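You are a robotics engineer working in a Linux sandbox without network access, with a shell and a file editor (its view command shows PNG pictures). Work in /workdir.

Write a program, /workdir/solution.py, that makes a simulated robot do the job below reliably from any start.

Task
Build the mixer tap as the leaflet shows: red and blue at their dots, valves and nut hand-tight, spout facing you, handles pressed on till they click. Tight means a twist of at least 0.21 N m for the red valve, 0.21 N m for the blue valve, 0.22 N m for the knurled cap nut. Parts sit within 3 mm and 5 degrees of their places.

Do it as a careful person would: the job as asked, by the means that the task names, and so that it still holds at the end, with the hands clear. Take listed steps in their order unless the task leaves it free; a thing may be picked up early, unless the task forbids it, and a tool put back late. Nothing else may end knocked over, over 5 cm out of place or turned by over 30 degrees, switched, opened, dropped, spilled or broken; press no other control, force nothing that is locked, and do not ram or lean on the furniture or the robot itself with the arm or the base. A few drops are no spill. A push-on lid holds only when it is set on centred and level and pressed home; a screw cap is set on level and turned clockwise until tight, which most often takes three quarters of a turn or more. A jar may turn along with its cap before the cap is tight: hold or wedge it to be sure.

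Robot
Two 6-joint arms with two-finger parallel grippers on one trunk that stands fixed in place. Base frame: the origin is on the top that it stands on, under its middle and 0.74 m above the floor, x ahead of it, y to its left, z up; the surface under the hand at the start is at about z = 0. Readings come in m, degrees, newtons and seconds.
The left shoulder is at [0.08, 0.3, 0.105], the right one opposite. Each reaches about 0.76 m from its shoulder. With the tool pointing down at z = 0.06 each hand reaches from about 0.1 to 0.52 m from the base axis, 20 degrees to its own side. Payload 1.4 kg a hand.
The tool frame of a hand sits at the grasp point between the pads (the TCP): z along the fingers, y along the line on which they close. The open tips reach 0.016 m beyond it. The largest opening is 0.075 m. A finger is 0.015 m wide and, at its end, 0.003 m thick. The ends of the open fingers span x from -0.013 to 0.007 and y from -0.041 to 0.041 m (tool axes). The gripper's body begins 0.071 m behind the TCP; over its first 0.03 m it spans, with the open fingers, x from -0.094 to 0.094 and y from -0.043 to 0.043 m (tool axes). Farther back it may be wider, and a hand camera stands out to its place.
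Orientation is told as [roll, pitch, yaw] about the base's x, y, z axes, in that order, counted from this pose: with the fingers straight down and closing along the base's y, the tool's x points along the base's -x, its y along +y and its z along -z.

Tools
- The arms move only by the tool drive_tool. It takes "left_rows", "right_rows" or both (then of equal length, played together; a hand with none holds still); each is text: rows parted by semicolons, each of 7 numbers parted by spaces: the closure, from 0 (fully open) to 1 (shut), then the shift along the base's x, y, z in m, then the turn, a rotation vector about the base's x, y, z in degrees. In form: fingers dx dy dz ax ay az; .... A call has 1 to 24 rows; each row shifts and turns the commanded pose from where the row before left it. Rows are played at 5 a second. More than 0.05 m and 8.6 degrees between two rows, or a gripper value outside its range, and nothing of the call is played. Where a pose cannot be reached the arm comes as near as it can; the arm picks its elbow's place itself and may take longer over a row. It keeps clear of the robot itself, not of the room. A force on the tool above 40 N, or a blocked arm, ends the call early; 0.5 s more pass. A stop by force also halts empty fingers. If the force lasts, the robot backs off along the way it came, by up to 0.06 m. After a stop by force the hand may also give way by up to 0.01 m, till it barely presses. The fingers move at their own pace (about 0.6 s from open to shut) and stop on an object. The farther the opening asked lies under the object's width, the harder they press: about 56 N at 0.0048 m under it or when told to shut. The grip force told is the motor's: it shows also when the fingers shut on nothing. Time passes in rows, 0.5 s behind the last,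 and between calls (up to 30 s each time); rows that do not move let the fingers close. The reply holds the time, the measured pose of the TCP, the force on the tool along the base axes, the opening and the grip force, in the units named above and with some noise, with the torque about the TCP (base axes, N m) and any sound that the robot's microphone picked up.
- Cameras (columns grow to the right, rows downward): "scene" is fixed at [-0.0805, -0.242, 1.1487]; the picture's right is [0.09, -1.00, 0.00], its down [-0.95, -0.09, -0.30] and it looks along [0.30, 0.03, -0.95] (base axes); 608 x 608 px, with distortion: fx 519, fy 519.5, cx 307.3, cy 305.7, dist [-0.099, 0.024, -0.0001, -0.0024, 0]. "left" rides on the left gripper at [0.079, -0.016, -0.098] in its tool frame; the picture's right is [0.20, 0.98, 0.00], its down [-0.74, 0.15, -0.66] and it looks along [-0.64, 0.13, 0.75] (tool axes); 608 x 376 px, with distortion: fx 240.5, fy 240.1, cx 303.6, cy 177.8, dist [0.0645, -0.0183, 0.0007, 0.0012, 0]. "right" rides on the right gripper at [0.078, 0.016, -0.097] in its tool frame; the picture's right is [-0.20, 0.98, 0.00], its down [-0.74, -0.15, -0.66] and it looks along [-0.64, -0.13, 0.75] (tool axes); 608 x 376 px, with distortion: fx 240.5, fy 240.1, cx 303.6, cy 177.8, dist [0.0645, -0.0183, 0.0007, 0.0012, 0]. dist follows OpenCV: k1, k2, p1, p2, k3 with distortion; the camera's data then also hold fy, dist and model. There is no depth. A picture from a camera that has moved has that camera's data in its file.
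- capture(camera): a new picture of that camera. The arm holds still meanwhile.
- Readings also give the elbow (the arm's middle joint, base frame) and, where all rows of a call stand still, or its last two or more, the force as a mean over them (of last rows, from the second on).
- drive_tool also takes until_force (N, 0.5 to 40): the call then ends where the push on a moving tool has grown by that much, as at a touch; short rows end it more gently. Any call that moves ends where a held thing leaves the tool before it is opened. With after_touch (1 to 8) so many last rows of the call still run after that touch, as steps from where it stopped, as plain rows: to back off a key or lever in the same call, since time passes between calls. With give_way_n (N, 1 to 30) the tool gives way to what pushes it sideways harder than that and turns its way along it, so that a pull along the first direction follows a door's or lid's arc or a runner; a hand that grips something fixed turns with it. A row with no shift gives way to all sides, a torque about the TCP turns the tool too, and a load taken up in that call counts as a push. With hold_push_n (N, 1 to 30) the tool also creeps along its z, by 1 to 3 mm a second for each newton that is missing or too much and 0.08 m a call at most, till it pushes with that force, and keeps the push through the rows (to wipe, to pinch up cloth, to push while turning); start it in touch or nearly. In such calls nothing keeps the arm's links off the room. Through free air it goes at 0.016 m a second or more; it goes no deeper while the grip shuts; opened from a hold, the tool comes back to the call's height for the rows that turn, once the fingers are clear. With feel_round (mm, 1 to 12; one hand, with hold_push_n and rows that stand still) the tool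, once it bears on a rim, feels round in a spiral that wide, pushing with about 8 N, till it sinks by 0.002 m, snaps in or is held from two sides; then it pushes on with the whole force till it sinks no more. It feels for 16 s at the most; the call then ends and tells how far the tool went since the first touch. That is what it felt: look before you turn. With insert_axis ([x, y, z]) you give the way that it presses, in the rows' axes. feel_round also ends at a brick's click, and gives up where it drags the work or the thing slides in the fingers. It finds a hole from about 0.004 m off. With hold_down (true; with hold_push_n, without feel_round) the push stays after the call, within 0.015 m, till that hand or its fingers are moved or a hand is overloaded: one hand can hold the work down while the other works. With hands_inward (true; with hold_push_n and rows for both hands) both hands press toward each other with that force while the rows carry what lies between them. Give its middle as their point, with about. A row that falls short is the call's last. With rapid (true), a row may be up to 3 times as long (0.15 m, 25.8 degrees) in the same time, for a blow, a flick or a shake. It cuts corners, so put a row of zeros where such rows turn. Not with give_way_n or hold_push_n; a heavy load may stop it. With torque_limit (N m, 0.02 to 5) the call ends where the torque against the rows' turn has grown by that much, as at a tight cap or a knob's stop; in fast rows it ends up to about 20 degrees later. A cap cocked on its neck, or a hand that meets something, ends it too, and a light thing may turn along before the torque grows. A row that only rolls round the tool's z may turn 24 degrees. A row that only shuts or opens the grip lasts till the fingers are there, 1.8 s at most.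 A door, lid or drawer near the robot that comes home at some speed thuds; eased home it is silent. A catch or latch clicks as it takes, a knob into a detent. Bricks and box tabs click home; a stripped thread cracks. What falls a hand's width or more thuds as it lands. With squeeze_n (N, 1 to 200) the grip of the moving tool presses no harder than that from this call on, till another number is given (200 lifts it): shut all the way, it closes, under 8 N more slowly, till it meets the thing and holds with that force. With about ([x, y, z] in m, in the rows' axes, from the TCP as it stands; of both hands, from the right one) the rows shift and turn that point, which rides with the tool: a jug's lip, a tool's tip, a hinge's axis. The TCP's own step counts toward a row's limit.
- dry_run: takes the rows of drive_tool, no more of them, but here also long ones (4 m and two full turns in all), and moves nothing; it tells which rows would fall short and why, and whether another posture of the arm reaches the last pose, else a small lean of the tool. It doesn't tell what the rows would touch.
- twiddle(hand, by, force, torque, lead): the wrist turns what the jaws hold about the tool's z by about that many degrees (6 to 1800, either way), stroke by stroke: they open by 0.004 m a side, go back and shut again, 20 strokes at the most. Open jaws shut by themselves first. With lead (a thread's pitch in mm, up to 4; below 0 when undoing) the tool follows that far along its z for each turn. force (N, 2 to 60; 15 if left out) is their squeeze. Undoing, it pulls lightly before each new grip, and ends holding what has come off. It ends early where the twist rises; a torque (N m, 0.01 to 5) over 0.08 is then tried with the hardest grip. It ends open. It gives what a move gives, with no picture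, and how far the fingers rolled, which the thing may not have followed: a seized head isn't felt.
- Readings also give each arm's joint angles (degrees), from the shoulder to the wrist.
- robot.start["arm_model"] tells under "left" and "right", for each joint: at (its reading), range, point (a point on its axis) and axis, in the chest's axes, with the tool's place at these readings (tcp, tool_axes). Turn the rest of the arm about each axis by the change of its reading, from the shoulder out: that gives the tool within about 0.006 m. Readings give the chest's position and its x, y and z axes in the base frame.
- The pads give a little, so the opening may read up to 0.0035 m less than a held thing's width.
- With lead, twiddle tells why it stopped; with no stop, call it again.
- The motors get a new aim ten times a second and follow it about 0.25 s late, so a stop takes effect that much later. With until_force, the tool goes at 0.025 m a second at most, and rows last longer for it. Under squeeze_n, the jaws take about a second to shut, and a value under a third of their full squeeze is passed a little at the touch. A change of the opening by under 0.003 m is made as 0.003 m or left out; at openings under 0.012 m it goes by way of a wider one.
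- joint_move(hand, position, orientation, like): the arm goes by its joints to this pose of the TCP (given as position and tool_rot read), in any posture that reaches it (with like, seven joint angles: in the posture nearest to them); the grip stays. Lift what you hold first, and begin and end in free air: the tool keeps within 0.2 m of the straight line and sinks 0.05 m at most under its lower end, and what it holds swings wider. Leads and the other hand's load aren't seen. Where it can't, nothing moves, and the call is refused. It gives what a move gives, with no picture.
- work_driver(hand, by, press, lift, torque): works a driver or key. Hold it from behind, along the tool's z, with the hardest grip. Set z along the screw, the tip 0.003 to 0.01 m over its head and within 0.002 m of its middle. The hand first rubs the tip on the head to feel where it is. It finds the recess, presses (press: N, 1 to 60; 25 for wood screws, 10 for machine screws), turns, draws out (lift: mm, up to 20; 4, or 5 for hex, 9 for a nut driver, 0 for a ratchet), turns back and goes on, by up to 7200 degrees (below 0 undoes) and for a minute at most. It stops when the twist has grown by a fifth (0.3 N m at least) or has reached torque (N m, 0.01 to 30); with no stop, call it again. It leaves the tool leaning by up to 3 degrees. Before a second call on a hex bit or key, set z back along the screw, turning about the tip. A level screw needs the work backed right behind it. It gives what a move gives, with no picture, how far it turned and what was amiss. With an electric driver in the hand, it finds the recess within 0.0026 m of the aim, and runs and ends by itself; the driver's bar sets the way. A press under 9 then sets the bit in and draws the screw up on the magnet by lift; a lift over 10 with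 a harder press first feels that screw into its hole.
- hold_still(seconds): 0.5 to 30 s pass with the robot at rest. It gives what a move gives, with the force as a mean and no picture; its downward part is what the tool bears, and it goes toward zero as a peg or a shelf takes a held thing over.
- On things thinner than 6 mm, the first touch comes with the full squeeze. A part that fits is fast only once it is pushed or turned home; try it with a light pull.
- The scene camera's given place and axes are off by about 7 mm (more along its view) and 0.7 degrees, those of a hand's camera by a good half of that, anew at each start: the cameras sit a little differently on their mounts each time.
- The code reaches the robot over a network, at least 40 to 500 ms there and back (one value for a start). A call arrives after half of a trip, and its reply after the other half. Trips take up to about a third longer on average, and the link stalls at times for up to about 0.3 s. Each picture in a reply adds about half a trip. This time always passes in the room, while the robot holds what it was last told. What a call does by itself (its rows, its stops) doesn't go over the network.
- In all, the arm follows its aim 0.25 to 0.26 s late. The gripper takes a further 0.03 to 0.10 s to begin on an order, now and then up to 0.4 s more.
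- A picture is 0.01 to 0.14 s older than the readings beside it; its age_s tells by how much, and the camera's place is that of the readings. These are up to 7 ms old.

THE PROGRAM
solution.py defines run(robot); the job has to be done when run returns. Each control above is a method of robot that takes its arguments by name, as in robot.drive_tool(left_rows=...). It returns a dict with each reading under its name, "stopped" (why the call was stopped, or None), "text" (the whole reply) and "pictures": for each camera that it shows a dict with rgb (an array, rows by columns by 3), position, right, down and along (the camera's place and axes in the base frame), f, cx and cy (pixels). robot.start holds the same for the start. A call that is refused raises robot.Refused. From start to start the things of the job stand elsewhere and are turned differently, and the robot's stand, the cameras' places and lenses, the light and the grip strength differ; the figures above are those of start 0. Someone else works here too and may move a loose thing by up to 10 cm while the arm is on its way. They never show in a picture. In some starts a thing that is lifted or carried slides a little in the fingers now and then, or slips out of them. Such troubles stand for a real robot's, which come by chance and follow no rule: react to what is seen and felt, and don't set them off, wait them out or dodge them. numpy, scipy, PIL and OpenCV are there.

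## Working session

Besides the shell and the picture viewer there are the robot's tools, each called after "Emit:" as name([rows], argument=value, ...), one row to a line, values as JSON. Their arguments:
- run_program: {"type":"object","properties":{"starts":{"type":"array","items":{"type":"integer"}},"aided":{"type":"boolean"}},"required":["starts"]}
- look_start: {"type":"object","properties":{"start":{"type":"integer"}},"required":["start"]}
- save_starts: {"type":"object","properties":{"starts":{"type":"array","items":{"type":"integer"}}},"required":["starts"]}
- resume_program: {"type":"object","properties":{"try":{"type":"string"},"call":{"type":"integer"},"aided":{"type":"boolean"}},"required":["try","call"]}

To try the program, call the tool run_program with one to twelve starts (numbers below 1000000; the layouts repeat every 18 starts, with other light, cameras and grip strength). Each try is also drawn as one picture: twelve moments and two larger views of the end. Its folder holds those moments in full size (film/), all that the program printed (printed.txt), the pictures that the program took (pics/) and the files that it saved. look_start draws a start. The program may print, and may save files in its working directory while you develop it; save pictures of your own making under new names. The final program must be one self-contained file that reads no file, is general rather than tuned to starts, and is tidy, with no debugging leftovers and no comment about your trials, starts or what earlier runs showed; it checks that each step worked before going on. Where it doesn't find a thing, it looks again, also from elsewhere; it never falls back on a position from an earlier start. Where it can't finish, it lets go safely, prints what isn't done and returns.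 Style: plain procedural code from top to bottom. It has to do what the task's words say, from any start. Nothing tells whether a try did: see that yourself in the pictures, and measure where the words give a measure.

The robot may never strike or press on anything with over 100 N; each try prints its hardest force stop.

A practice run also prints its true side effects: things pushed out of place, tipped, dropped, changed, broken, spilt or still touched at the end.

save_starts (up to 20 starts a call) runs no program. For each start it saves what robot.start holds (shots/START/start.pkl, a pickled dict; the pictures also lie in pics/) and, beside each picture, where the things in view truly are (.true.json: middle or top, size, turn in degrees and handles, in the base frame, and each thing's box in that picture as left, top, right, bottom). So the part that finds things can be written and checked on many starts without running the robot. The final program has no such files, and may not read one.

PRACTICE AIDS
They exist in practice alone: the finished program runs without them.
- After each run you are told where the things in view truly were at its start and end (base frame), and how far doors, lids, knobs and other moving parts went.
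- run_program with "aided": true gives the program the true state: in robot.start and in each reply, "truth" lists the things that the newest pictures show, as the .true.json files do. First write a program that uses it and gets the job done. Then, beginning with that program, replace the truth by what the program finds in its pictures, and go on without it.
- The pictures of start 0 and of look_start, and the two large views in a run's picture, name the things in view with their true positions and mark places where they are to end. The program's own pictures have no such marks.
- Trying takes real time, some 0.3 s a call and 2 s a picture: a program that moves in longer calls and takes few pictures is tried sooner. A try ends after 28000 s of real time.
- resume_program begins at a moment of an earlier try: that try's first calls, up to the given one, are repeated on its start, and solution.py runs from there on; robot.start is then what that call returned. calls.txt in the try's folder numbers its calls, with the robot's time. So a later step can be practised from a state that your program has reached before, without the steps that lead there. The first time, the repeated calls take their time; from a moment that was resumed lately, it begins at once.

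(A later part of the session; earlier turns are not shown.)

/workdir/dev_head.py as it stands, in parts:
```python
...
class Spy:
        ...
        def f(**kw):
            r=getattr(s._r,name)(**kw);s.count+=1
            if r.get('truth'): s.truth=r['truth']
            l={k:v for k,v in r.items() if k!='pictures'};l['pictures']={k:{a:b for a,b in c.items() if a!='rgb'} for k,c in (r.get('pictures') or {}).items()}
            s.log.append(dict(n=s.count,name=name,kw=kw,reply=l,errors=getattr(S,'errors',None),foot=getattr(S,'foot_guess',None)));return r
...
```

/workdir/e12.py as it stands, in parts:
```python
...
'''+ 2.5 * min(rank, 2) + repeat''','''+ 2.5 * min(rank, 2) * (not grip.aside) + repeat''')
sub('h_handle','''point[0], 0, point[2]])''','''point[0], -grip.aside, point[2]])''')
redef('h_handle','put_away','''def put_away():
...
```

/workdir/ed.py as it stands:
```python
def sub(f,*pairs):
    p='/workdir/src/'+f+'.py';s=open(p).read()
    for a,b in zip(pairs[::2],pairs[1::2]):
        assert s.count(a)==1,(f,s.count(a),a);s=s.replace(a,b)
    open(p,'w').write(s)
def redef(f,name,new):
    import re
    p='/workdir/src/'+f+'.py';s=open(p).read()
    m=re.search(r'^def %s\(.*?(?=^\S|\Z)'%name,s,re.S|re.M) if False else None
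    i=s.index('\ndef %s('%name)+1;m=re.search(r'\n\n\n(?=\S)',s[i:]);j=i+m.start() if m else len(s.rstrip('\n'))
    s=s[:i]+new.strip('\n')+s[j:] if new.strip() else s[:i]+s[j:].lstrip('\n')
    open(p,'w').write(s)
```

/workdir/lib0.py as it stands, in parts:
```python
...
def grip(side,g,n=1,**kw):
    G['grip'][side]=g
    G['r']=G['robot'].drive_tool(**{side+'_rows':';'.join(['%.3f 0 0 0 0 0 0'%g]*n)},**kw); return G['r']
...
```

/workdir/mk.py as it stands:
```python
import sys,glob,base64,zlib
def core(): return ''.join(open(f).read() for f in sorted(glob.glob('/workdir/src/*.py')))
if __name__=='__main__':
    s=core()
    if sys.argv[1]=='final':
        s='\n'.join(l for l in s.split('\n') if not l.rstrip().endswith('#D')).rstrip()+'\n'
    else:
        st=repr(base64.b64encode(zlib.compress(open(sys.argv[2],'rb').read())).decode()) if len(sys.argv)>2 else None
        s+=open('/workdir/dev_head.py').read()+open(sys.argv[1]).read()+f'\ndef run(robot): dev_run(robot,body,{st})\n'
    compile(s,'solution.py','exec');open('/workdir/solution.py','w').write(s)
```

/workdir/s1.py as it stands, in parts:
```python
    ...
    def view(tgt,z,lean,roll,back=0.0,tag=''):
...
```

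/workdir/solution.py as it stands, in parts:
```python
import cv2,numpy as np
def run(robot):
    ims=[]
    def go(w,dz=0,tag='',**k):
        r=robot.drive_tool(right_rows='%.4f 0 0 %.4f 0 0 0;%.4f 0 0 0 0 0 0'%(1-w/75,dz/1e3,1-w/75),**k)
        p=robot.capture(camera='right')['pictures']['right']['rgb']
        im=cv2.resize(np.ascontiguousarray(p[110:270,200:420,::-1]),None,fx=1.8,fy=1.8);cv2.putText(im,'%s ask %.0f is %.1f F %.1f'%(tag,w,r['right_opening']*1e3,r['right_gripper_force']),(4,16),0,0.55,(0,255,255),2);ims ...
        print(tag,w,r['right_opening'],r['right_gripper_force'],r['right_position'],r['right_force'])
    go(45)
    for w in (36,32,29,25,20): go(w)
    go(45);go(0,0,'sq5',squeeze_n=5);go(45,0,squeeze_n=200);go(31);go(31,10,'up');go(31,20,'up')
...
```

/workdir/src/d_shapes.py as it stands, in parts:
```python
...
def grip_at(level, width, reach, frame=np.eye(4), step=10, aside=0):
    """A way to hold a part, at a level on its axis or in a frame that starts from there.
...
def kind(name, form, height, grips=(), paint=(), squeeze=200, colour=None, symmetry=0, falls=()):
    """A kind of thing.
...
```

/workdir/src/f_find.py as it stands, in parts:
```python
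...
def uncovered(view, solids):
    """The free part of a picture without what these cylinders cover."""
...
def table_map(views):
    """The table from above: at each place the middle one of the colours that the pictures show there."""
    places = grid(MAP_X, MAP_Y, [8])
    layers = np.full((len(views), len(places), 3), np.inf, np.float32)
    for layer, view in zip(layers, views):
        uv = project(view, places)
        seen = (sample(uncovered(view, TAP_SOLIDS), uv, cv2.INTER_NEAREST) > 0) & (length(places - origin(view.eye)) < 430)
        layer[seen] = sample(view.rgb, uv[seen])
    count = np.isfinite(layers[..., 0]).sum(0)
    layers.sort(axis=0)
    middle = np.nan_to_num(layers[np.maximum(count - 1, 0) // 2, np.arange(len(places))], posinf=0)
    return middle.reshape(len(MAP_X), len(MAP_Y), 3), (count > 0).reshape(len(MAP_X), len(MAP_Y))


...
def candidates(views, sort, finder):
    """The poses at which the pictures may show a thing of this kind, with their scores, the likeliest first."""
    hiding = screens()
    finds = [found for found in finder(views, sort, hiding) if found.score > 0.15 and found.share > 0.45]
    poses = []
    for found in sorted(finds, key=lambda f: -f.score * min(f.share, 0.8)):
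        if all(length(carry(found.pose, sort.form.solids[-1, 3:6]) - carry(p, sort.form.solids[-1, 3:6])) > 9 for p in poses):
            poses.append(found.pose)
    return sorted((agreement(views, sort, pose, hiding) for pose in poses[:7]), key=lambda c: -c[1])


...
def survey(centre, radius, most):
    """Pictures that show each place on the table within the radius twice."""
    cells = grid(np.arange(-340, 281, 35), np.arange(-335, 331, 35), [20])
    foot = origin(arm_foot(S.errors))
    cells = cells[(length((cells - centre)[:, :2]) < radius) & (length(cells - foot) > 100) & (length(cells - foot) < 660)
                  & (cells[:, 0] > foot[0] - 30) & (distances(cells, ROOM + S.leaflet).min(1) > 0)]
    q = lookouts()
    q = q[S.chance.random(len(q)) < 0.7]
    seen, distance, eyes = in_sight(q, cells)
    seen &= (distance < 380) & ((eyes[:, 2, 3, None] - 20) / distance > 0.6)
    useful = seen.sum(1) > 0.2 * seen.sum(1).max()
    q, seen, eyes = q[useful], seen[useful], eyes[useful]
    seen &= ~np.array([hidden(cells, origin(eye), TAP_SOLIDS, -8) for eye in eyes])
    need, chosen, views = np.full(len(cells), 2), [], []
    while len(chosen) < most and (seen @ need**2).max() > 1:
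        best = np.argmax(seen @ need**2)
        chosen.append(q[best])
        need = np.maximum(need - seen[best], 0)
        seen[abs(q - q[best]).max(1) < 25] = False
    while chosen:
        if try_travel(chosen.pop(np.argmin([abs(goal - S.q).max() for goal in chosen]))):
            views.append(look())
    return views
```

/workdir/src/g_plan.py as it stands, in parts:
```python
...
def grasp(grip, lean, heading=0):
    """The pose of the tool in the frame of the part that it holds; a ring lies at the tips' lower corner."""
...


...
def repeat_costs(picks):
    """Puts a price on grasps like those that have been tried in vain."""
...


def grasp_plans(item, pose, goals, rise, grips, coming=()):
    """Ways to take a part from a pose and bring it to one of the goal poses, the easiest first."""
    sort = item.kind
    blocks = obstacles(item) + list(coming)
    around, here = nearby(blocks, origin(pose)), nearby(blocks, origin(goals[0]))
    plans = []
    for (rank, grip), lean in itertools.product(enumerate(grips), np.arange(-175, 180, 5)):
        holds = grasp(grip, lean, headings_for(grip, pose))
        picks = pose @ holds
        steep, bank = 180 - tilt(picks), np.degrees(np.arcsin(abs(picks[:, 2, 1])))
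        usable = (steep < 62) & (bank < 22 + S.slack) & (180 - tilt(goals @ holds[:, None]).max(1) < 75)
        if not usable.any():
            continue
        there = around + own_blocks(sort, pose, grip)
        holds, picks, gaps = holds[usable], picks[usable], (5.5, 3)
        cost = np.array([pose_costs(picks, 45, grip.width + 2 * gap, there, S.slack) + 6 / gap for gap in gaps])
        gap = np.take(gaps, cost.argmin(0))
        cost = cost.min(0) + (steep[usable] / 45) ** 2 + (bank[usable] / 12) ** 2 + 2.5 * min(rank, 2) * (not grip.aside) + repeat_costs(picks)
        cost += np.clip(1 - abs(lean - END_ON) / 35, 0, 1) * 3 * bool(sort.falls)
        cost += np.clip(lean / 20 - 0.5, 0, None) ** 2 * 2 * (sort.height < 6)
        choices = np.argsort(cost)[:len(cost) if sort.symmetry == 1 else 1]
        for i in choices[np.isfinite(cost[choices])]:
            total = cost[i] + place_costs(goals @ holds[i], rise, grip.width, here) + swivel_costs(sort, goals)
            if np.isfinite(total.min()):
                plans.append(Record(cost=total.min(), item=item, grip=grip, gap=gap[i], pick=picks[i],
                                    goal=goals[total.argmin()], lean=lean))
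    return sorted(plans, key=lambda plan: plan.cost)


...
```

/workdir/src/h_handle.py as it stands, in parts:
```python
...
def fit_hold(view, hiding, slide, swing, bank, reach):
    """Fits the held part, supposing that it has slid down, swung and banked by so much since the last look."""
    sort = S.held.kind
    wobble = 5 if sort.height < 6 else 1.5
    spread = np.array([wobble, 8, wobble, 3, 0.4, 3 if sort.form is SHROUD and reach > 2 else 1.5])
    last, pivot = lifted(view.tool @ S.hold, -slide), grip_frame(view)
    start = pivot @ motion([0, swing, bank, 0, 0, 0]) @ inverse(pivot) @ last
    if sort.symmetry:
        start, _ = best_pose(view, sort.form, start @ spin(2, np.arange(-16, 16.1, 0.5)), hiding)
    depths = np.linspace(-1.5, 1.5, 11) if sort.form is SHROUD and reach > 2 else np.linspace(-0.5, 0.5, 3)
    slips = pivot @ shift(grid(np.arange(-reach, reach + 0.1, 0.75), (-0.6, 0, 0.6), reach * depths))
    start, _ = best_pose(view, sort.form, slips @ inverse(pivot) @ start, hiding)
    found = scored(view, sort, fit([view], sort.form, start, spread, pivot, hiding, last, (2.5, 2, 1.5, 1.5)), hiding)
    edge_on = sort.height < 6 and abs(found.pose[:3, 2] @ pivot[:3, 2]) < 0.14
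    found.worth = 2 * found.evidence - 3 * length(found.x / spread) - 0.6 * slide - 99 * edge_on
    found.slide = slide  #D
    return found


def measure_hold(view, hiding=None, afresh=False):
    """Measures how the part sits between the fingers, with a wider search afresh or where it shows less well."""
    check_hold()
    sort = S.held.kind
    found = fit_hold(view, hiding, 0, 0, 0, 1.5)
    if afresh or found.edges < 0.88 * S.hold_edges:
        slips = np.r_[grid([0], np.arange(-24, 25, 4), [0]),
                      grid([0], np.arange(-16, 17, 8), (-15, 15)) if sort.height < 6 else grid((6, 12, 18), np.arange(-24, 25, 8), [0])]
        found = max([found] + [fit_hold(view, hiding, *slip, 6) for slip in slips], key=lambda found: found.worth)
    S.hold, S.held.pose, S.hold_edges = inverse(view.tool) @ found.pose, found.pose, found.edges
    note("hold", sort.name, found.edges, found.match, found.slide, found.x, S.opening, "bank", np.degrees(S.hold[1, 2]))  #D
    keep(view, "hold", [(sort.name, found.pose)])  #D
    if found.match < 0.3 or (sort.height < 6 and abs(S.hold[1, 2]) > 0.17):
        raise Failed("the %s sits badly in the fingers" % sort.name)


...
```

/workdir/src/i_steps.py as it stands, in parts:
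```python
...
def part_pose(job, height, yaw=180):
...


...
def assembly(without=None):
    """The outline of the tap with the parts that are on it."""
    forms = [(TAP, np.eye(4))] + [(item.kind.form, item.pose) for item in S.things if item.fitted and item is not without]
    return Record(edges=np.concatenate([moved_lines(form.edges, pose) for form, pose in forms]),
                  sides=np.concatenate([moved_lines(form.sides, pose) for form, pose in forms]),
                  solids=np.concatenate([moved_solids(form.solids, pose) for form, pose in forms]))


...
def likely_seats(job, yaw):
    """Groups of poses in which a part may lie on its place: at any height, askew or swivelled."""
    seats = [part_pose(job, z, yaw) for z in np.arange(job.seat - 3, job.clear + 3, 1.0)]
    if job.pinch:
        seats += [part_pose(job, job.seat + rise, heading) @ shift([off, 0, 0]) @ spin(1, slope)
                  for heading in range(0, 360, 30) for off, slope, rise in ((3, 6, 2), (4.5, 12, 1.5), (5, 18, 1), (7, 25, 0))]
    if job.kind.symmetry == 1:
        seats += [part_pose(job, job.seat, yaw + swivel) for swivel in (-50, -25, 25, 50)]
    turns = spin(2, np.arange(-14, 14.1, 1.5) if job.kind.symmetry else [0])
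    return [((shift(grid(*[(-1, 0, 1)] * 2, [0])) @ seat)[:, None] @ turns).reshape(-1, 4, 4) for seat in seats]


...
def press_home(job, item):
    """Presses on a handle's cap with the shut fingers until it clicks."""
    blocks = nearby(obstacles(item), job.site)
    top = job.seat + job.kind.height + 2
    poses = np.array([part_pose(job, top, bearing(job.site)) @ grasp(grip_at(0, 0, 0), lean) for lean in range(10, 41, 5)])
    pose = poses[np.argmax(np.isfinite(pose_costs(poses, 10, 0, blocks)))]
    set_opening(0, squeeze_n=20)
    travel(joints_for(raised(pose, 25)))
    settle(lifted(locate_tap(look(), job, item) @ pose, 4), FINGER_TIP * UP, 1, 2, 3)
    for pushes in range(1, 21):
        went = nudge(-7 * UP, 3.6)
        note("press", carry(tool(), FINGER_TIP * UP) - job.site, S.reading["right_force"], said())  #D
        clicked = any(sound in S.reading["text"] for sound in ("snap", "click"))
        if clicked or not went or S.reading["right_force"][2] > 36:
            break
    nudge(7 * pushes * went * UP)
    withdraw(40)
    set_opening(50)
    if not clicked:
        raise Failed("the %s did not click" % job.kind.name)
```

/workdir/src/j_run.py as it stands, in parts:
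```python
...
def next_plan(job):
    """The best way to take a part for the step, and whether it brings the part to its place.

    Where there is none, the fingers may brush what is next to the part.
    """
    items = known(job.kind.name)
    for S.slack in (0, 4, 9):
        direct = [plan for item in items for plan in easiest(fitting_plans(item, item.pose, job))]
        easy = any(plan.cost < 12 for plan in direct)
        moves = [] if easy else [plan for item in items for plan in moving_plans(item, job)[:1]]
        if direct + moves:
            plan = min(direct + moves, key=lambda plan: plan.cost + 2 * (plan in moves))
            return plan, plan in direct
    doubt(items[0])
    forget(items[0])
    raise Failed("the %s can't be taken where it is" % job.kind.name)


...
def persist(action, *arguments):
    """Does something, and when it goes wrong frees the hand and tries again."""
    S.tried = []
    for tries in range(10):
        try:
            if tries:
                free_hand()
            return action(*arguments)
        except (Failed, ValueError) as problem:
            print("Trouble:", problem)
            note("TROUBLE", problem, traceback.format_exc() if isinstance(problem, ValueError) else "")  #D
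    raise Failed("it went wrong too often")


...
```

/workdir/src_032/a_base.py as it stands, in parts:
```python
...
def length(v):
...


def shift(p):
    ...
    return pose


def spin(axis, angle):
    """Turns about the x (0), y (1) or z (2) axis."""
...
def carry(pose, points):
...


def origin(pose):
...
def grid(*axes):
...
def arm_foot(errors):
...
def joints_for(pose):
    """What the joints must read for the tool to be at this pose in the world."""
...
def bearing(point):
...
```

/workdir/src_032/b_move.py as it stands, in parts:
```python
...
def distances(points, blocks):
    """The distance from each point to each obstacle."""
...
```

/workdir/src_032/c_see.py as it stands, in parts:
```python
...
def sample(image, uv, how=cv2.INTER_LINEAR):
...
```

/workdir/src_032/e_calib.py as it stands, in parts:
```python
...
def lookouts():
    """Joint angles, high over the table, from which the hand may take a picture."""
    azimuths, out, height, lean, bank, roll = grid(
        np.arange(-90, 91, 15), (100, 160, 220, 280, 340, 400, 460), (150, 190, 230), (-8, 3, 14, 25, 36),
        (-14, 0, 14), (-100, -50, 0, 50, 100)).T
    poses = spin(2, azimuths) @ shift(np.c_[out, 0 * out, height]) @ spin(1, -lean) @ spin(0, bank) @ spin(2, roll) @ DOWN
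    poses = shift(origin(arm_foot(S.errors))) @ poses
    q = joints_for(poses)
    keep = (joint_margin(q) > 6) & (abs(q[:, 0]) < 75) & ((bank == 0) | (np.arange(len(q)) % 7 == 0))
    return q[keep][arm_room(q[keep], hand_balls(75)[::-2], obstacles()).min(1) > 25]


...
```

```bash
cd /workdir && cp -r src src_034 && cat > e14.py <<'EOF'
from ed import *
sub('h_handle',
'''    wobble = 5 if sort.height < 6 else 1.5
    spread = np.array([wobble, 8, wobble, 3, 0.4, 3 if sort.form is SHROUD and reach > 2 else 1.5])
''','''    wobble, deep = 5 if sort.height < 6 else 1.5, sort.form in (SHROUD, SPOUT) and reach > 2
    spread = np.array([wobble, 8, wobble, 3, 0.4, 3 if deep else 1.5])
''',
'''np.linspace(-1.5, 1.5, 11) if sort.form is SHROUD and reach > 2 else''','''np.linspace(-1.5, 1.5, 11) if deep else''',
'''        slips = np.r_[grid([0], np.arange(-24, 25, 4), [0]),
                      grid([0], np.arange(-16, 17, 8), (-15, 15)) if sort.height < 6 else grid((6, 12, 18), np.arange(-24, 25, 8), [0])]
''','''        banks, slides = grid([0], np.arange(-16, 17, 8), (-15, 15)), grid((6, 12, 18), np.arange(-24, 25, 8), [0])
        slips = np.r_[grid([0], np.arange(-24, 25, 4), [0]), banks if sort.height < 6 else slides]
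''')
sub('j_run','''    for S.slack in (0, 4, 9):
''','''    for slack in (0, 4, 9):
        S.slack = slack
''','except (Failed, ValueError) as problem:','except (Failed, ValueError, IndexError) as problem:',
'if isinstance(problem, ValueError) else','if not isinstance(problem, Failed) else')
sub('e_calib','''    poses = spin(2, azimuths) @ shift(np.c_[out, 0 * out, height]) @ spin(1, -lean) @ spin(0, bank) @ spin(2, roll) @ DOWN
    poses = shift(origin(arm_foot(S.errors))) @ poses
    q = joints_for(poses)
''','''    places = shift(origin(arm_foot(S.errors))) @ spin(2, azimuths) @ shift(np.c_[out, 0 * out, height])
    q = joints_for(places @ spin(1, -lean) @ spin(0, bank) @ spin(2, roll) @ DOWN)
''')
sub('f_find','''        seen = (sample(uncovered(view, TAP_SOLIDS), uv, cv2.INTER_NEAREST) > 0) & (length(places - origin(view.eye)) < 430)
''','''        seen = sample(uncovered(view, TAP_SOLIDS), uv, cv2.INTER_NEAREST) > 0
        seen &= length(places - origin(view.eye)) < 430
''',
'''    poses = []
    for found in sorted(finds, key=lambda f: -f.score * min(f.share, 0.8)):
        if all(length(carry(found.pose, sort.form.solids[-1, 3:6]) - carry(p, sort.form.solids[-1, 3:6])) > 9 for p in poses):
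''','''    poses, tip = [], sort.form.solids[-1, 3:6]
    for found in sorted(finds, key=lambda f: -f.score * min(f.share, 0.8)):
        if all(length(carry(found.pose, tip) - carry(pose, tip)) > 9 for pose in poses):
''',
'''    foot = origin(arm_foot(S.errors))
    cells = cells[(length((cells - centre)[:, :2]) < radius) & (length(cells - foot) > 100) & (length(cells - foot) < 660)
                  & (cells[:, 0] > foot[0] - 30) & (distances(cells, ROOM + S.leaflet).min(1) > 0)]
''','''    way = cells - origin(arm_foot(S.errors))
    cells = cells[(length((cells - centre)[:, :2]) < radius) & (length(way) > 100) & (length(way) < 660)
                  & (way[:, 0] > -30) & (distances(cells, ROOM + S.leaflet).min(1) > 0)]
''')
sub('g_plan','''        cost = cost.min(0) + (steep[usable] / 45) ** 2 + (bank[usable] / 12) ** 2 + 2.5 * min(rank, 2) * (not grip.aside) + repeat_costs(picks)
''','''        cost = cost.min(0) + (steep[usable] / 45) ** 2 + (bank[usable] / 12) ** 2
        cost += 2.5 * min(rank, 2) * (not grip.aside) + repeat_costs(picks)
''')
sub('i_steps','''    forms = [(TAP, np.eye(4))] + [(item.kind.form, item.pose) for item in S.things if item.fitted and item is not without]
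''','''    parts = [item for item in S.things if item.fitted and item is not without]
    forms = [(TAP, np.eye(4))] + [(item.kind.form, item.pose) for item in parts]
''',
'''        seats += [part_pose(job, job.seat + rise, heading) @ shift([off, 0, 0]) @ spin(1, slope)
                  for heading in range(0, 360, 30) for off, slope, rise in ((3, 6, 2), (4.5, 12, 1.5), (5, 18, 1), (7, 25, 0))]
''','''        seats += [part_pose(job, job.seat + rise, heading) @ shift([off, 0, 0]) @ spin(1, slope)
                  for heading in range(0, 360, 30)
                  for off, slope, rise in ((3, 6, 2), (4.5, 12, 1.5), (5, 18, 1), (7, 25, 0))]
''',
'''    poses = np.array([part_pose(job, top, bearing(job.site)) @ grasp(grip_at(0, 0, 0), lean) for lean in range(10, 41, 5)])
''','''    holds = np.array([grasp(grip_at(0, 0, 0), lean) for lean in range(10, 41, 5)])
    poses = part_pose(job, top, bearing(job.site)) @ holds
''')
EOF
python e14.py && python mk.py final && awk 'length>120' solution.py | wc -l; wc -l solution.py; python -m pyflakes solution.py 2>&1 | head; grep -n "note(\|keep(\|checkpoint\|truth\|traceback" solution.py
```

```text
0
2243 solution.py
python3.13: No module named pyflakes
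```

Emit:
run_program(starts=[100,101,102,103,104,105,106,107,108,109], aided=false)

```text
start 100: the program ran to its end; ended at 1356 s after 970 calls; force stops 0; side effects: none; picture: runs/035_start100/film.png
truly, at the start (base frame, m): black sealing washer middle [0.258, 0.122, 0.021], turned -90.0 degrees; valve shroud middle [0.338, -0.402, 0.023], turned 112.0 degrees; small white ring middle [0.393, 0.122, 0.02], turned -90.0 degrees; large white ring middle [0.458, 0.122, 0.02], turned -90.0 degrees; black sealing washer middle [0.258, 0.058, 0.021], turned -90.0 degrees; valve shroud middle [0.6, -0.45, 0.023], turned 4.0 degrees; small white ring middle [0.393, 0.058, 0.02], turned -90.0 degrees; large white ring middle [0.458, 0.058, 0.02], turned -90.0 degrees; swivel spout middle [0.451, -0.2, 0.045], turned 174.0 degrees; red valve middle [0.325, 0.122, 0.041], turned -90.0 degrees; red-capped handle middle [0.241, -0.209, 0.014], turned -99.0 degrees; blue valve middle [0.416, -0.017, 0.016], turned -116.0 degrees; blue-capped handle middle [0.436, -0.407, 0.014], turned -138.0 degrees; clear juice cup middle [0.368, 0.285, 0.026], turned -90.0 degrees; crank middle [0.478, 0.329, 0.039], turned -90.0 degrees; green pulp cup middle [0.368, 0.198, 0.026], turned -90.0 degrees
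truly, at the end (base frame, m): valve shroud middle [0.348, -0.075, 0.086], turned 171.0 degrees; small white ring middle [0.348, -0.226, 0.112], turned -134.0 degrees; large white ring middle [0.348, -0.15, 0.116], turned -112.0 degrees; valve shroud middle [0.347, -0.226, 0.086], turned 43.0 degrees; small white ring middle [0.348, -0.074, 0.112], turned -101.0 degrees; large white ring middle [0.348, -0.15, 0.065], turned -112.0 degrees; swivel spout middle [0.293, -0.15, 0.103], turned -91.0 degrees; red-capped handle middle [0.348, -0.074, 0.128], turned 180.0 degrees; blue-capped handle middle [0.348, -0.226, 0.128], turned -91.0 degrees; knurled cap nut middle [0.348, -0.15, 0.129], turned -30.0 degrees; juicer stand middle [0.348, 0.475, 0.058], turned -90.0 degrees; clear juice cup middle [0.368, 0.285, 0.026], turned -90.0 degrees; crank middle [0.478, 0.329, 0.039], turned -90.0 degrees; white thrust washer middle [0.478, 0.44, 0.02], turned -90.0 degrees; blue draining board middle [0.478, 0.4, 0.014], turned -90.0 degrees; green pulp cup middle [0.368, 0.198, 0.026], turned -90.0 degrees
The tap is built.

start 101: the program ran to its end; ended at 1439 s after 1040 calls; force stops 0; side effects: none; picture: runs/035_start101/film.png
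truly, at the start (base frame, m): black sealing washer middle [0.258, 0.172, 0.021], turned -90.0 degrees; valve shroud middle [0.488, -0.227, 0.023], turned 12.0 degrees; small white ring middle [0.393, 0.172, 0.02], turned -90.0 degrees; large white ring middle [0.458, 0.172, 0.02], turned -90.0 degrees; black sealing washer middle [0.258, 0.108, 0.021], turned -90.0 degrees; valve shroud middle [0.229, -0.153, 0.023], turned 99.0 degrees; small white ring middle [0.393, 0.108, 0.02], turned -90.0 degrees; large white ring middle [0.458, 0.108, 0.02], turned -90.0 degrees; swivel spout middle [0.459, -0.065, 0.045], turned -166.0 degrees; red valve middle [0.354, 0.176, 0.025], turned 46.0 degrees; red-capped handle middle [0.331, -0.324, 0.014], turned -51.0 degrees; blue valve middle [0.345, 0.058, 0.015], turned 64.0 degrees; blue-capped handle middle [0.236, -0.331, 0.014], turned 176.0 degrees; knurled cap nut middle [0.115, -0.131, 0.011], turned -57.0 degrees; clear juice cup middle [0.368, 0.335, 0.026], turned -90.0 degrees; green pulp cup middle [0.368, 0.248, 0.026], turned -90.0 degrees
truly, at the end (base frame, m): valve shroud middle [0.349, -0.024, 0.086], turned 41.0 degrees; small white ring middle [0.348, -0.176, 0.112], turned -120.0 degrees; large white ring middle [0.349, -0.1, 0.116], turned -114.0 degrees; valve shroud middle [0.349, -0.176, 0.086], turned 78.0 degrees; small white ring middle [0.348, -0.024, 0.112], turned -124.0 degrees; large white ring middle [0.348, -0.1, 0.065], turned -108.0 degrees; swivel spout middle [0.294, -0.099, 0.103], turned -92.0 degrees; red valve middle [0.348, -0.024, 0.101], turned -160.0 degrees; red-capped handle middle [0.348, -0.024, 0.128], turned 92.0 degrees; blue-capped handle middle [0.348, -0.176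, 0.128], turned -88.0 degrees; knurled cap nut middle [0.348, -0.1, 0.129], turned -145.0 degrees; clear juice cup middle [0.368, 0.335, 0.026], turned -90.0 degrees; brown auger middle [0.253, 0.34, 0.048], turned -90.0 degrees; crank middle [0.478, 0.379, 0.039], turned -90.0 degrees; green pulp cup middle [0.368, 0.248, 0.026], turned -90.0 degrees; juicer stand middle [0.348, 0.525, 0.058], turned -90.0 degrees
Trouble: the nut slipped out of the fingers
Trouble: the nut slipped out of the fingers
The tap is built.

start 102: the program ran to its end; ended at 1341 s after 899 calls; force stops 0; side effects: none; picture: runs/035_start102/film.png
truly, at the start (base frame, m): black sealing washer middle [0.208, 0.172, 0.021], turned -90.0 degrees; valve shroud middle [0.178, 0.004, 0.023], turned -151.0 degrees; small white ring middle [0.343, 0.172, 0.02], turned -90.0 degrees; large white ring middle [0.408, 0.172, 0.02], turned -90.0 degrees; black sealing washer middle [0.208, 0.108, 0.021], turned -90.0 degrees; valve shroud middle [0.373, -0.285, 0.023], turned 164.0 degrees; small white ring middle [0.343, 0.108, 0.02], turned -90.0 degrees; large white ring middle [0.408, 0.108, 0.02], turned -90.0 degrees; swivel spout middle [0.409, -0.111, 0.045], turned -176.0 degrees; red valve middle [0.275, 0.172, 0.041], turned -90.0 degrees; red-capped handle middle [0.16, -0.141, 0.014], turned 6.0 degrees; blue valve middle [0.353, 0.049, 0.016], turned -172.0 degrees; blue-capped handle middle [0.293, -0.338, 0.014], turned -126.0 degrees; knurled cap nut middle [0.173, -0.321, 0.011], turned 120.0 degrees; crank middle [0.428, 0.379, 0.039], turned -90.0 degrees; green pusher middle [0.428, 0.245, 0.016], turned -90.0 degrees
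truly, at the end (base frame, m): valve shroud middle [0.297, -0.176, 0.086], turned 169.0 degrees; small white ring middle [0.297, -0.176, 0.112], turned -136.0 degrees; large white ring middle [0.298, -0.1, 0.116], turned -105.0 degrees; valve shroud middle [0.297, -0.024, 0.086], turned -146.0 degrees; small white ring middle [0.298, -0.024, 0.112], turned -103.0 degrees; large white ring middle [0.298, -0.1, 0.065], turned -102.0 degrees; swivel spout middle [0.243, -0.1, 0.103], turned -91.0 degrees; red-capped handle middle [0.298, -0.024, 0.128], turned 0.0 degrees; blue-capped handle middle [0.298, -0.176, 0.128], turned -88.0 degrees; knurled cap nut middle [0.298, -0.1, 0.129], turned -167.0 degrees; crank middle [0.428, 0.379, 0.039], turned -90.0 degrees; clear juice cup middle [0.318, 0.335, 0.026], turned -90.0 degrees; green pulp cup middle [0.318, 0.248, 0.026], turned -90.0 degrees; brown auger middle [0.203, 0.34, 0.048], turned -90.0 degrees; blue draining board middle [0.428, 0.45, 0.014], turned -90.0 degrees; white thrust washer middle [0.428, 0.49, 0.02], turned -90.0 degrees
The tap is built.

start 103: the program ran to its end; ended at 1477 s after 977 calls; force stops 0; side effects: none; picture: runs/035_start103/film.png
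truly, at the start (base frame, m): black sealing washer middle [0.258, 0.022, 0.021], turned -90.0 degrees; valve shroud middle [0.247, -0.206, 0.023], turned -130.0 degrees; small white ring middle [0.393, 0.022, 0.02], turned -90.0 degrees; large white ring middle [0.458, 0.022, 0.02], turned -90.0 degrees; black sealing washer middle [0.258, -0.042, 0.021], turned -90.0 degrees; valve shroud middle [0.145, -0.5, 0.023], turned -85.0 degrees; small white ring middle [0.393, -0.042, 0.02], turned -90.0 degrees; large white ring middle [0.458, -0.042, 0.02], turned -90.0 degrees; swivel spout middle [0.442, -0.255, 0.045], turned 176.0 degrees; red valve middle [0.325, 0.022, 0.041], turned -90.0 degrees; red-capped handle middle [0.478, -0.488, 0.014], turned 13.0 degrees; blue valve middle [0.354, -0.094, 0.017], turned 158.0 degrees; blue-capped handle middle [0.372, -0.535, 0.014], turned -9.0 degrees; knurled cap nut middle [0.35, -0.469, 0.011], turned -175.0 degrees; juicer stand middle [0.348, 0.375, 0.058], turned -90.0 degrees; white thrust washer middle [0.478, 0.34, 0.02], turned -90.0 degrees
truly, at the end (base frame, m): valve shroud middle [0.347, -0.325, 0.086], turned 168.0 degrees; small white ring middle [0.348, -0.326, 0.112], turned -143.0 degrees; large white ring middle [0.348, -0.251, 0.116], turned -110.0 degrees; valve shroud middle [0.348, -0.175, 0.086], turned -14.0 degrees; small white ring middle [0.348, -0.174, 0.112], turned -100.0 degrees; large white ring middle [0.348, -0.251, 0.065], turned -110.0 degrees; swivel spout middle [0.294, -0.251, 0.103], turned -90.0 degrees; red-capped handle middle [0.348, -0.174, 0.128], turned 0.0 degrees; blue-capped handle middle [0.348, -0.326, 0.128], turned 93.0 degrees; knurled cap nut middle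 [0.348, -0.25, 0.129], turned -151.0 degrees; juicer stand middle [0.348, 0.375, 0.058], turned -90.0 degrees; white thrust washer middle [0.478, 0.34, 0.02], turned -90.0 degrees; orange sealing ring middle [0.478, 0.415, 0.02], turned -90.0 degrees; blue draining board middle [0.478, 0.3, 0.014], turned -90.0 degrees; crank middle [0.478, 0.229, 0.039], turned -90.0 degrees; clear juice cup middle [0.368, 0.185, 0.026], turned -90.0 degrees
Trouble: the washer does not sit in its place
The tap is built.

start 104: the program ran to its end; ended at 1903 s after 1157 calls; force stops 0; side effects: none; picture: runs/035_start104/film.png
truly, at the start (base frame, m): black sealing washer middle [0.258, 0.072, 0.021], turned -90.0 degrees; valve shroud middle [0.267, -0.28, 0.023], turned -128.0 degrees; small white ring middle [0.393, 0.072, 0.02], turned -90.0 degrees; large white ring middle [0.458, 0.072, 0.02], turned -90.0 degrees; black sealing washer middle [0.258, 0.008, 0.021], turned -90.0 degrees; small white ring middle [0.393, 0.008, 0.02], turned -90.0 degrees; large white ring middle [0.458, 0.008, 0.02], turned -90.0 degrees; swivel spout middle [0.456, -0.21, 0.045], turned -160.0 degrees; red valve middle [0.288, -0.05, 0.016], turned 148.0 degrees; red-capped handle middle [0.438, -0.392, 0.014], turned 141.0 degrees; blue valve middle [0.346, -0.04, 0.015], turned 94.0 degrees; blue-capped handle middle [0.271, -0.438, 0.014], turned -2.0 degrees; knurled cap nut middle [0.307, -0.352, 0.011], turned -73.0 degrees; crank middle [0.478, 0.279, 0.039], turned -90.0 degrees; clear juice cup middle [0.368, 0.235, 0.026], turned -90.0 degrees; blue draining board middle [0.478, 0.35, 0.014], turned -90.0 degrees
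truly, at the end (base frame, m): valve shroud middle [0.348, -0.124, 0.086], turned -108.0 degrees; small white ring middle [0.348, -0.276, 0.112], turned -128.0 degrees; large white ring middle [0.349, -0.2, 0.116], turned -127.0 degrees; valve shroud middle [0.348, -0.275, 0.086], turned 170.0 degrees; small white ring middle [0.348, -0.125, 0.112], turned -99.0 degrees; large white ring middle [0.348, -0.2, 0.065], turned -112.0 degrees; swivel spout middle [0.293, -0.2, 0.103], turned -91.0 degrees; red-capped handle middle [0.348, -0.124, 0.128], turned 88.0 degrees; blue-capped handle middle [0.348, -0.276, 0.128], turned 0.0 degrees; knurled cap nut middle [0.348, -0.2, 0.129], turned -100.0 degrees; juicer stand middle [0.348, 0.425, 0.058], turned -90.0 degrees; clear juice cup middle [0.368, 0.235, 0.026], turned -90.0 degrees; crank middle [0.478, 0.279, 0.039], turned -90.0 degrees; blue draining board middle [0.478, 0.35, 0.014], turned -90.0 degrees; orange sealing ring middle [0.478, 0.465, 0.02], turned -90.0 degrees; green pulp cup middle [0.368, 0.148, 0.026], turned -90.0 degrees
Trouble: the red valve is no longer where it was
Trouble: the small ring slipped out of the fingers
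Trouble: the nut slipped out of the fingers
Trouble: the nut slipped out of the fingers
The tap is built.

start 105: the program ran to its end; ended at 1412 s after 983 calls; force stops 0; side effects: none; picture: runs/035_start105/film.png
truly, at the start (base frame, m): black sealing washer middle [0.185, -0.154, 0.021], turned -73.0 degrees; valve shroud middle [0.403, -0.561, 0.023], turned 138.0 degrees; small white ring middle [0.315, -0.113, 0.02], turned -71.0 degrees; large white ring middle [0.376, -0.094, 0.02], turned -73.0 degrees; black sealing washer middle [0.205, -0.215, 0.021], turned -73.0 degrees; valve shroud middle [0.229, -0.625, 0.023], turned 164.0 degrees; small white ring middle [0.333, -0.175, 0.02], turned -73.0 degrees; large white ring middle [0.395, -0.155, 0.02], turned -73.0 degrees; swivel spout middle [0.43, -0.386, 0.045], turned -170.0 degrees; red valve middle [0.296, -0.139, 0.025], turned 14.0 degrees; red-capped handle middle [0.26, -0.456, 0.014], turned 12.0 degrees; blue valve middle [0.255, -0.259, 0.016], turned 47.0 degrees; blue-capped handle middle [0.152, -0.451, 0.014], turned -118.0 degrees; knurled cap nut middle [0.123, -0.546, 0.011], turned 106.0 degrees; juicer stand middle [0.348, 0.275, 0.058], turned -90.0 degrees; orange sealing ring middle [0.478, 0.315, 0.02], turned -90.0 degrees
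truly, at the end (base frame, m): valve shroud middle [0.348, -0.275, 0.086], turned 179.0 degrees; small white ring middle [0.347, -0.426, 0.112], turned -129.0 degrees; large white ring middle [0.349, -0.35, 0.116], turned -116.0 degrees; valve shroud middle [0.348, -0.426, 0.086], turned -156.0 degrees; small white ring middle [0.348, -0.274, 0.112], turned -83.0 degrees; large white ring middle [0.348, -0.35, 0.065], turned -102.0 degrees; swivel spout middle [0.294, -0.35, 0.103], turned -91.0 degrees; red-capped handle middle [0.348, -0.274, 0.128], turned -2.0 degrees; blue-capped handle middle [0.348, -0.426, 0.128], turned -87.0 degrees; knurled cap nut middle [0.348, -0.35, 0.129], turned 160.0 degrees; juicer stand middle [0.348, 0.275, 0.058], turned -90.0 degrees; orange sealing ring middle [0.478, 0.315, 0.02], turned -90.0 degrees; grey parts board middle [0.29, -0.155, 0.011], turned -73.0 degrees; white thrust washer middle [0.478, 0.24, 0.02], turned -90.0 degrees; blue draining board middle [0.478, 0.2, 0.014], turned -90.0 degrees; grey spout rest middle [0.428, -0.377, 0.023], turned -80.0 degrees
The tap is built.

start 106: the program ran to its end; ended at 1356 s after 967 calls; force stops 0; side effects: none; picture: runs/035_start106/film.png
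truly, at the start (base frame, m): black sealing washer middle [0.258, 0.172, 0.021], turned -90.0 degrees; valve shroud middle [0.416, -0.229, 0.023], turned -66.0 degrees; small white ring middle [0.393, 0.172, 0.02], turned -90.0 degrees; large white ring middle [0.458, 0.172, 0.02], turned -90.0 degrees; black sealing washer middle [0.258, 0.108, 0.021], turned -90.0 degrees; valve shroud middle [0.475, -0.39, 0.023], turned 63.0 degrees; small white ring middle [0.393, 0.108, 0.02], turned -90.0 degrees; large white ring middle [0.458, 0.108, 0.02], turned -90.0 degrees; swivel spout middle [0.48, -0.084, 0.045], turned -179.0 degrees; red valve middle [0.325, 0.172, 0.041], turned -90.0 degrees; red-capped handle middle [0.262, -0.261, 0.014], turned -113.0 degrees; blue valve middle [0.364, 0.052, 0.015], turned 44.0 degrees; blue-capped handle middle [0.355, -0.334, 0.014], turned -152.0 degrees; knurled cap nut middle [0.164, -0.288, 0.011], turned 148.0 degrees; clear juice cup middle [0.368, 0.335, 0.026], turned -90.0 degrees; green pulp cup middle [0.368, 0.248, 0.026], turned -90.0 degrees
truly, at the end (base frame, m): valve shroud middle [0.348, -0.024, 0.086], turned -29.0 degrees; small white ring middle [0.348, -0.176, 0.112], turned -122.0 degrees; large white ring middle [0.349, -0.1, 0.116], turned -116.0 degrees; valve shroud middle [0.348, -0.176, 0.086], turned 82.0 degrees; small white ring middle [0.348, -0.025, 0.112], turned -100.0 degrees; large white ring middle [0.348, -0.1, 0.065], turned -121.0 degrees; swivel spout middle [0.294, -0.1, 0.103], turned -90.0 degrees; red valve middle [0.348, -0.024, 0.101], turned -127.0 degrees; red-capped handle middle [0.348, -0.024, 0.128], turned -88.0 degrees; blue-capped handle middle [0.348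, -0.176, 0.128], turned -179.0 degrees; knurled cap nut middle [0.348, -0.1, 0.129], turned 88.0 degrees; clear juice cup middle [0.368, 0.335, 0.026], turned -90.0 degrees; brown auger middle [0.253, 0.34, 0.048], turned -90.0 degrees; crank middle [0.478, 0.379, 0.039], turned -90.0 degrees; green pulp cup middle [0.368, 0.248, 0.026], turned -90.0 degrees; juicer stand middle [0.348, 0.525, 0.058], turned -90.0 degrees
The tap is built.

start 107: the program ran to its end; ended at 1560 s after 979 calls; force stops 0; side effects: none; picture: runs/035_start107/film.png
truly, at the start (base frame, m): black sealing washer middle [0.205, 0.0, 0.021], turned -87.0 degrees; valve shroud middle [0.532, -0.514, 0.023], turned 10.0 degrees; small white ring middle [0.34, 0.007, 0.02], turned -87.0 degrees; large white ring middle [0.405, 0.011, 0.02], turned -87.0 degrees; black sealing washer middle [0.208, -0.064, 0.021], turned -87.0 degrees; valve shroud middle [0.336, -0.477, 0.023], turned -78.0 degrees; small white ring middle [0.343, -0.057, 0.02], turned -87.0 degrees; large white ring middle [0.408, -0.053, 0.02], turned -87.0 degrees; swivel spout middle [0.462, -0.347, 0.045], turned -178.0 degrees; red valve middle [0.272, 0.003, 0.041], turned -87.0 degrees; red-capped handle middle [0.234, -0.413, 0.014], turned -39.0 degrees; blue valve middle [0.353, -0.104, 0.017], turned 144.0 degrees; blue-capped handle middle [0.196, -0.557, 0.014], turned -44.0 degrees; knurled cap nut middle [0.28, -0.33, 0.011], turned -52.0 degrees; juicer stand middle [0.348, 0.375, 0.058], turned -90.0 degrees; white thrust washer middle [0.478, 0.34, 0.02], turned -90.0 degrees
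truly, at the end (base frame, m): valve shroud middle [0.348, -0.326, 0.086], turned 20.0 degrees; small white ring middle [0.348, -0.173, 0.112], turned -92.0 degrees; large white ring middle [0.348, -0.25, 0.065], turned -118.0 degrees; valve shroud middle [0.348, -0.174, 0.086], turned -28.0 degrees; small white ring middle [0.348, -0.326, 0.112], turned -148.0 degrees; large white ring middle [0.348, -0.251, 0.116], turned -111.0 degrees; swivel spout middle [0.294, -0.249, 0.103], turned -92.0 degrees; red-capped handle middle [0.348, -0.174, 0.128], turned 5.0 degrees; blue-capped handle middle [0.348, -0.326, 0.128], turned 4.0 degrees; knurled cap nut middle [0.348, -0.25, 0.129], turned -67.0 degrees; juicer stand middle [0.348, 0.375, 0.058], turned -90.0 degrees; white thrust washer middle [0.478, 0.34, 0.02], turned -90.0 degrees; orange sealing ring middle [0.478, 0.415, 0.02], turned -90.0 degrees; blue draining board middle [0.478, 0.3, 0.014], turned -90.0 degrees; steel strainer middle [0.238, 0.535, 0.031], turned -90.0 degrees; crank middle [0.478, 0.229, 0.039], turned -90.0 degrees
Trouble: the small ring sits badly in the fingers
The tap is built.

start 108: the program ran to its end; ended at 1375 s after 1024 calls; force stops 0; side effects: none; picture: runs/035_start108/film.png
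truly, at the start (base frame, m): black sealing washer middle [0.177, -0.08, 0.021], turned -90.0 degrees; valve shroud middle [0.466, -0.595, 0.023], turned -164.0 degrees; small white ring middle [0.312, -0.079, 0.02], turned -90.0 degrees; large white ring middle [0.377, -0.079, 0.02], turned -90.0 degrees; black sealing washer middle [0.177, -0.144, 0.021], turned -90.0 degrees; valve shroud middle [0.074, -0.463, 0.023], turned -50.0 degrees; small white ring middle [0.312, -0.143, 0.02], turned -90.0 degrees; large white ring middle [0.377, -0.143, 0.02], turned -90.0 degrees; swivel spout middle [0.473, -0.322, 0.045], turned -170.0 degrees; red valve middle [0.323, -0.198, 0.016], turned 157.0 degrees; red-capped handle middle [0.351, -0.595, 0.014], turned -111.0 degrees; blue valve middle [0.256, -0.206, 0.016], turned -8.0 degrees; blue-capped handle middle [0.215, -0.669, 0.014], turned 140.0 degrees; knurled cap nut middle [0.258, -0.518, 0.011], turned 77.0 degrees; juicer stand middle [0.348, 0.275, 0.058], turned -90.0 degrees; orange sealing ring middle [0.478, 0.315, 0.02], turned -90.0 degrees
truly, at the end (base frame, m): valve shroud middle [0.347, -0.274, 0.086], turned -114.0 degrees; small white ring middle [0.347, -0.426, 0.112], turned -123.0 degrees; large white ring middle [0.348, -0.35, 0.116], turned -152.0 degrees; valve shroud middle [0.348, -0.426, 0.086], turned 78.0 degrees; small white ring middle [0.348, -0.273, 0.112], turned -101.0 degrees; large white ring middle [0.348, -0.35, 0.065], turned -140.0 degrees; swivel spout middle [0.293, -0.35, 0.103], turned -91.0 degrees; red-capped handle middle [0.348, -0.274, 0.128], turned -91.0 degrees; blue-capped handle middle [0.348, -0.426, 0.128], turned 179.0 degrees; knurled cap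 nut middle [0.348, -0.35, 0.129], turned 100.0 degrees; juicer stand middle [0.348, 0.275, 0.058], turned -90.0 degrees; steel strainer middle [0.238, 0.435, 0.031], turned -90.0 degrees; orange sealing ring middle [0.478, 0.315, 0.02], turned -90.0 degrees; green wiper cage middle [0.248, 0.54, 0.026], turned -90.0 degrees; white thrust washer middle [0.478, 0.24, 0.02], turned -90.0 degrees; blue draining board middle [0.478, 0.2, 0.014], turned -90.0 degrees
Trouble: the blue valve is no longer where it was
The tap is built.

start 109: the program ran to its end; ended at 1554 s after 1052 calls; force stops 0; side effects: none; picture: runs/035_start109/film.png
truly, at the start (base frame, m): black sealing washer middle [0.201, 0.002, 0.021], turned -89.0 degrees; valve shroud middle [0.447, -0.485, 0.023], turned -67.0 degrees; small white ring middle [0.336, 0.005, 0.02], turned -89.0 degrees; large white ring middle [0.401, 0.007, 0.02], turned -89.0 degrees; black sealing washer middle [0.203, -0.062, 0.021], turned -89.0 degrees; valve shroud middle [0.113, -0.45, 0.023], turned 116.0 degrees; small white ring middle [0.338, -0.059, 0.02], turned -89.0 degrees; large white ring middle [0.403, -0.057, 0.02], turned -89.0 degrees; swivel spout middle [0.442, -0.274, 0.023], turned 69.0 degrees; red valve middle [0.15, -0.027, 0.016], turned -147.0 degrees; red-capped handle middle [0.234, -0.242, 0.014], turned -84.0 degrees; blue valve middle [0.178, -0.112, 0.016], turned -88.0 degrees; blue-capped handle middle [0.351, -0.475, 0.014], turned -10.0 degrees; knurled cap nut middle [0.227, -0.439, 0.011], turned 75.0 degrees; juicer stand middle [0.348, 0.375, 0.058], turned -90.0 degrees; white thrust washer middle [0.478, 0.34, 0.02], turned -90.0 degrees
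truly, at the end (base frame, m): valve shroud middle [0.348, -0.174, 0.086], turned -7.0 degrees; large white ring middle [0.348, -0.25, 0.116], turned -113.0 degrees; valve shroud middle [0.349, -0.326, 0.086], turned -137.0 degrees; small white ring middle [0.348, -0.326, 0.112], turned -125.0 degrees; large white ring middle [0.348, -0.25, 0.065], turned -115.0 degrees; swivel spout middle [0.293, -0.249, 0.103], turned -92.0 degrees; red-capped handle middle [0.348, -0.174, 0.128], turned -89.0 degrees; blue-capped handle middle [0.348, -0.326, 0.128], turned -1.0 degrees; knurled cap nut middle [0.348, -0.25, 0.129], turned 109.0 degrees; juicer stand middle [0.348, 0.375, 0.058], turned -90.0 degrees; white thrust washer middle [0.478, 0.34, 0.02], turned -90.0 degrees; orange sealing ring middle [0.478, 0.415, 0.02], turned -90.0 degrees; blue draining board middle [0.478, 0.3, 0.014], turned -90.0 degrees; crank middle [0.478, 0.229, 0.039], turned -90.0 degrees; steel strainer middle [0.238, 0.535, 0.031], turned -90.0 degrees; clear juice cup middle [0.368, 0.185, 0.026], turned -90.0 degrees
Trouble: the small ring sits badly in the fingers
The tap is built.
```

```bash
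cd /workdir && cp solution.py final_035.py && cp -r src src_035 && ls runs/035_start109 runs/035_start109/film && ls runs/035_start109/pics | wc -l && cat runs/035_start109/printed.txt && tail -5 runs/035_start109/calls.txt | cut -c1-200
```

```text
runs/035_start109:
calls.txt
film
film.png
pics
printed.txt
solution.py

runs/035_start109/film:
00_0s.png
01_37s.png
02_88s.png
03_166s.png
04_247s.png
05_382s.png
06_536s.png
07_823s.png
08_966s.png
09_1127s.png
10_1395s.png
11_1554s.png
408
Trouble: the small ring sits badly in the fingers
The tap is built.
1048 1545.3 s drive_tool
1049 1549.4 s drive_tool
1050 1549.6 s capture
1051 1551.1 s drive_tool
1052 1554.4 s drive_tool
```

View /workdir/runs/035_start109/film.png

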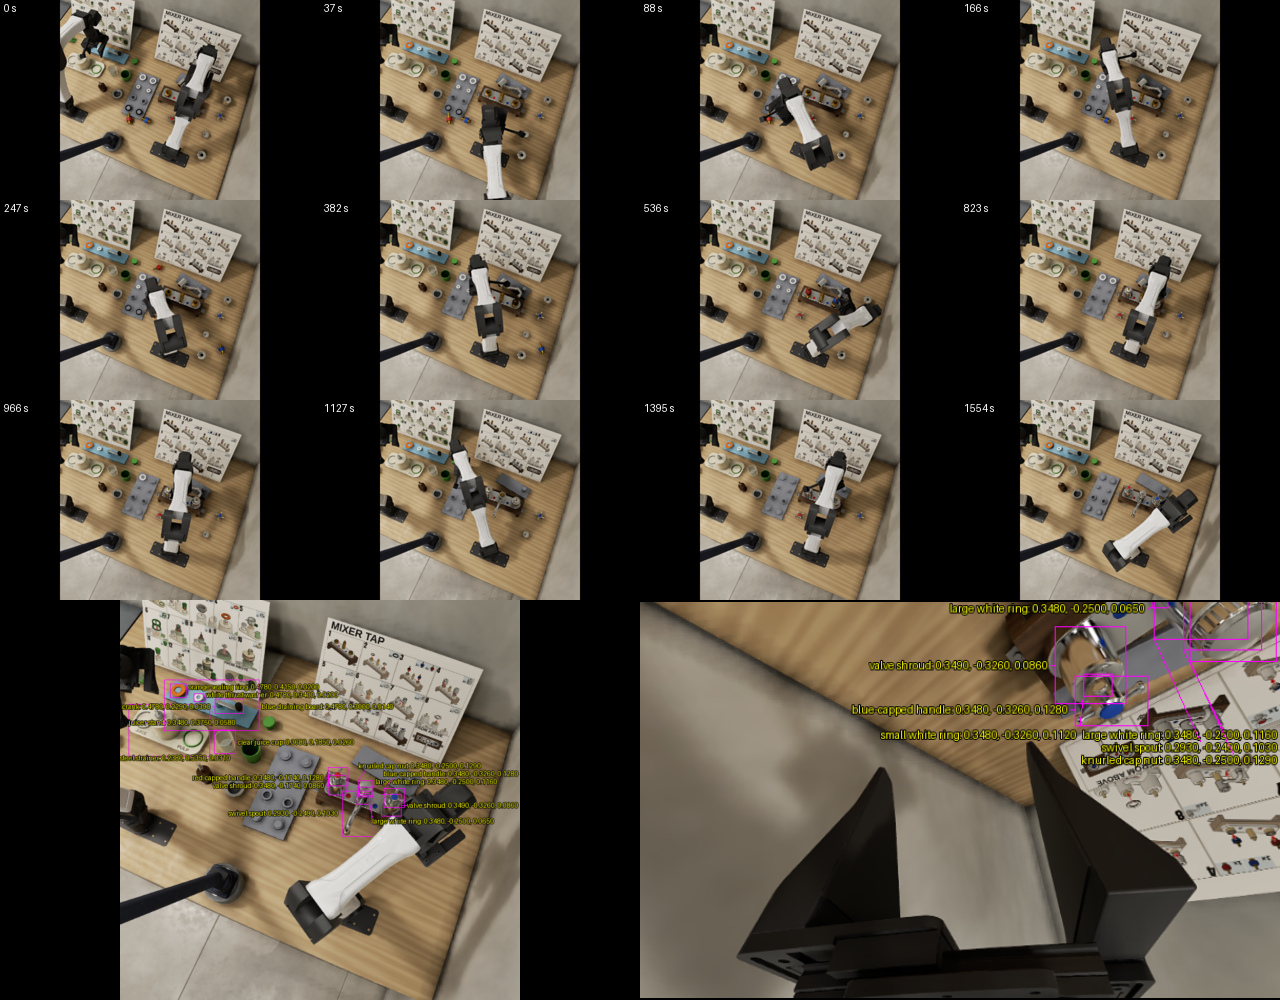

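```bash
cd /workdir && ls runs/035_start109/pics | grep png | tail -32 | tr '\n' ' '; python - <<'EOF'
import cv2,glob,numpy as np
fs=sorted(glob.glob('runs/035_start109/pics/*right.png'),key=lambda f:int(f.split('/')[-1].split('_')[0]))[-24:]
ims=[]
for f in fs:
    im=cv2.imread(f)[:280,104:504].copy();cv2.putText(im,f.split('/')[-1][:4],(3,14),0,0.5,(0,255,255),1);ims.append(im)
cv2.imwrite('v.png',np.vstack([np.hstack(ims[i:i+4]) for i in range(0,24,4)]))
EOF
```

```text
800_right.png 803_right.png 805_right.png 807_right.png 818_right.png 822_right.png 824_right.png 831_right.png 833_right.png 835_right.png 844_right.png 849_right.png 856_right.png 860_right.png 862_right.png 867_right.png 869_right.png 871_right.png 881_right.png 885_right.png 888_right.png 897_right.png 907_right.png 918_right.png 927_right.png 938_right.png 946_right.png 956_right.png 964_right.png 974_right.png 983_right.png 993_right.png 
```

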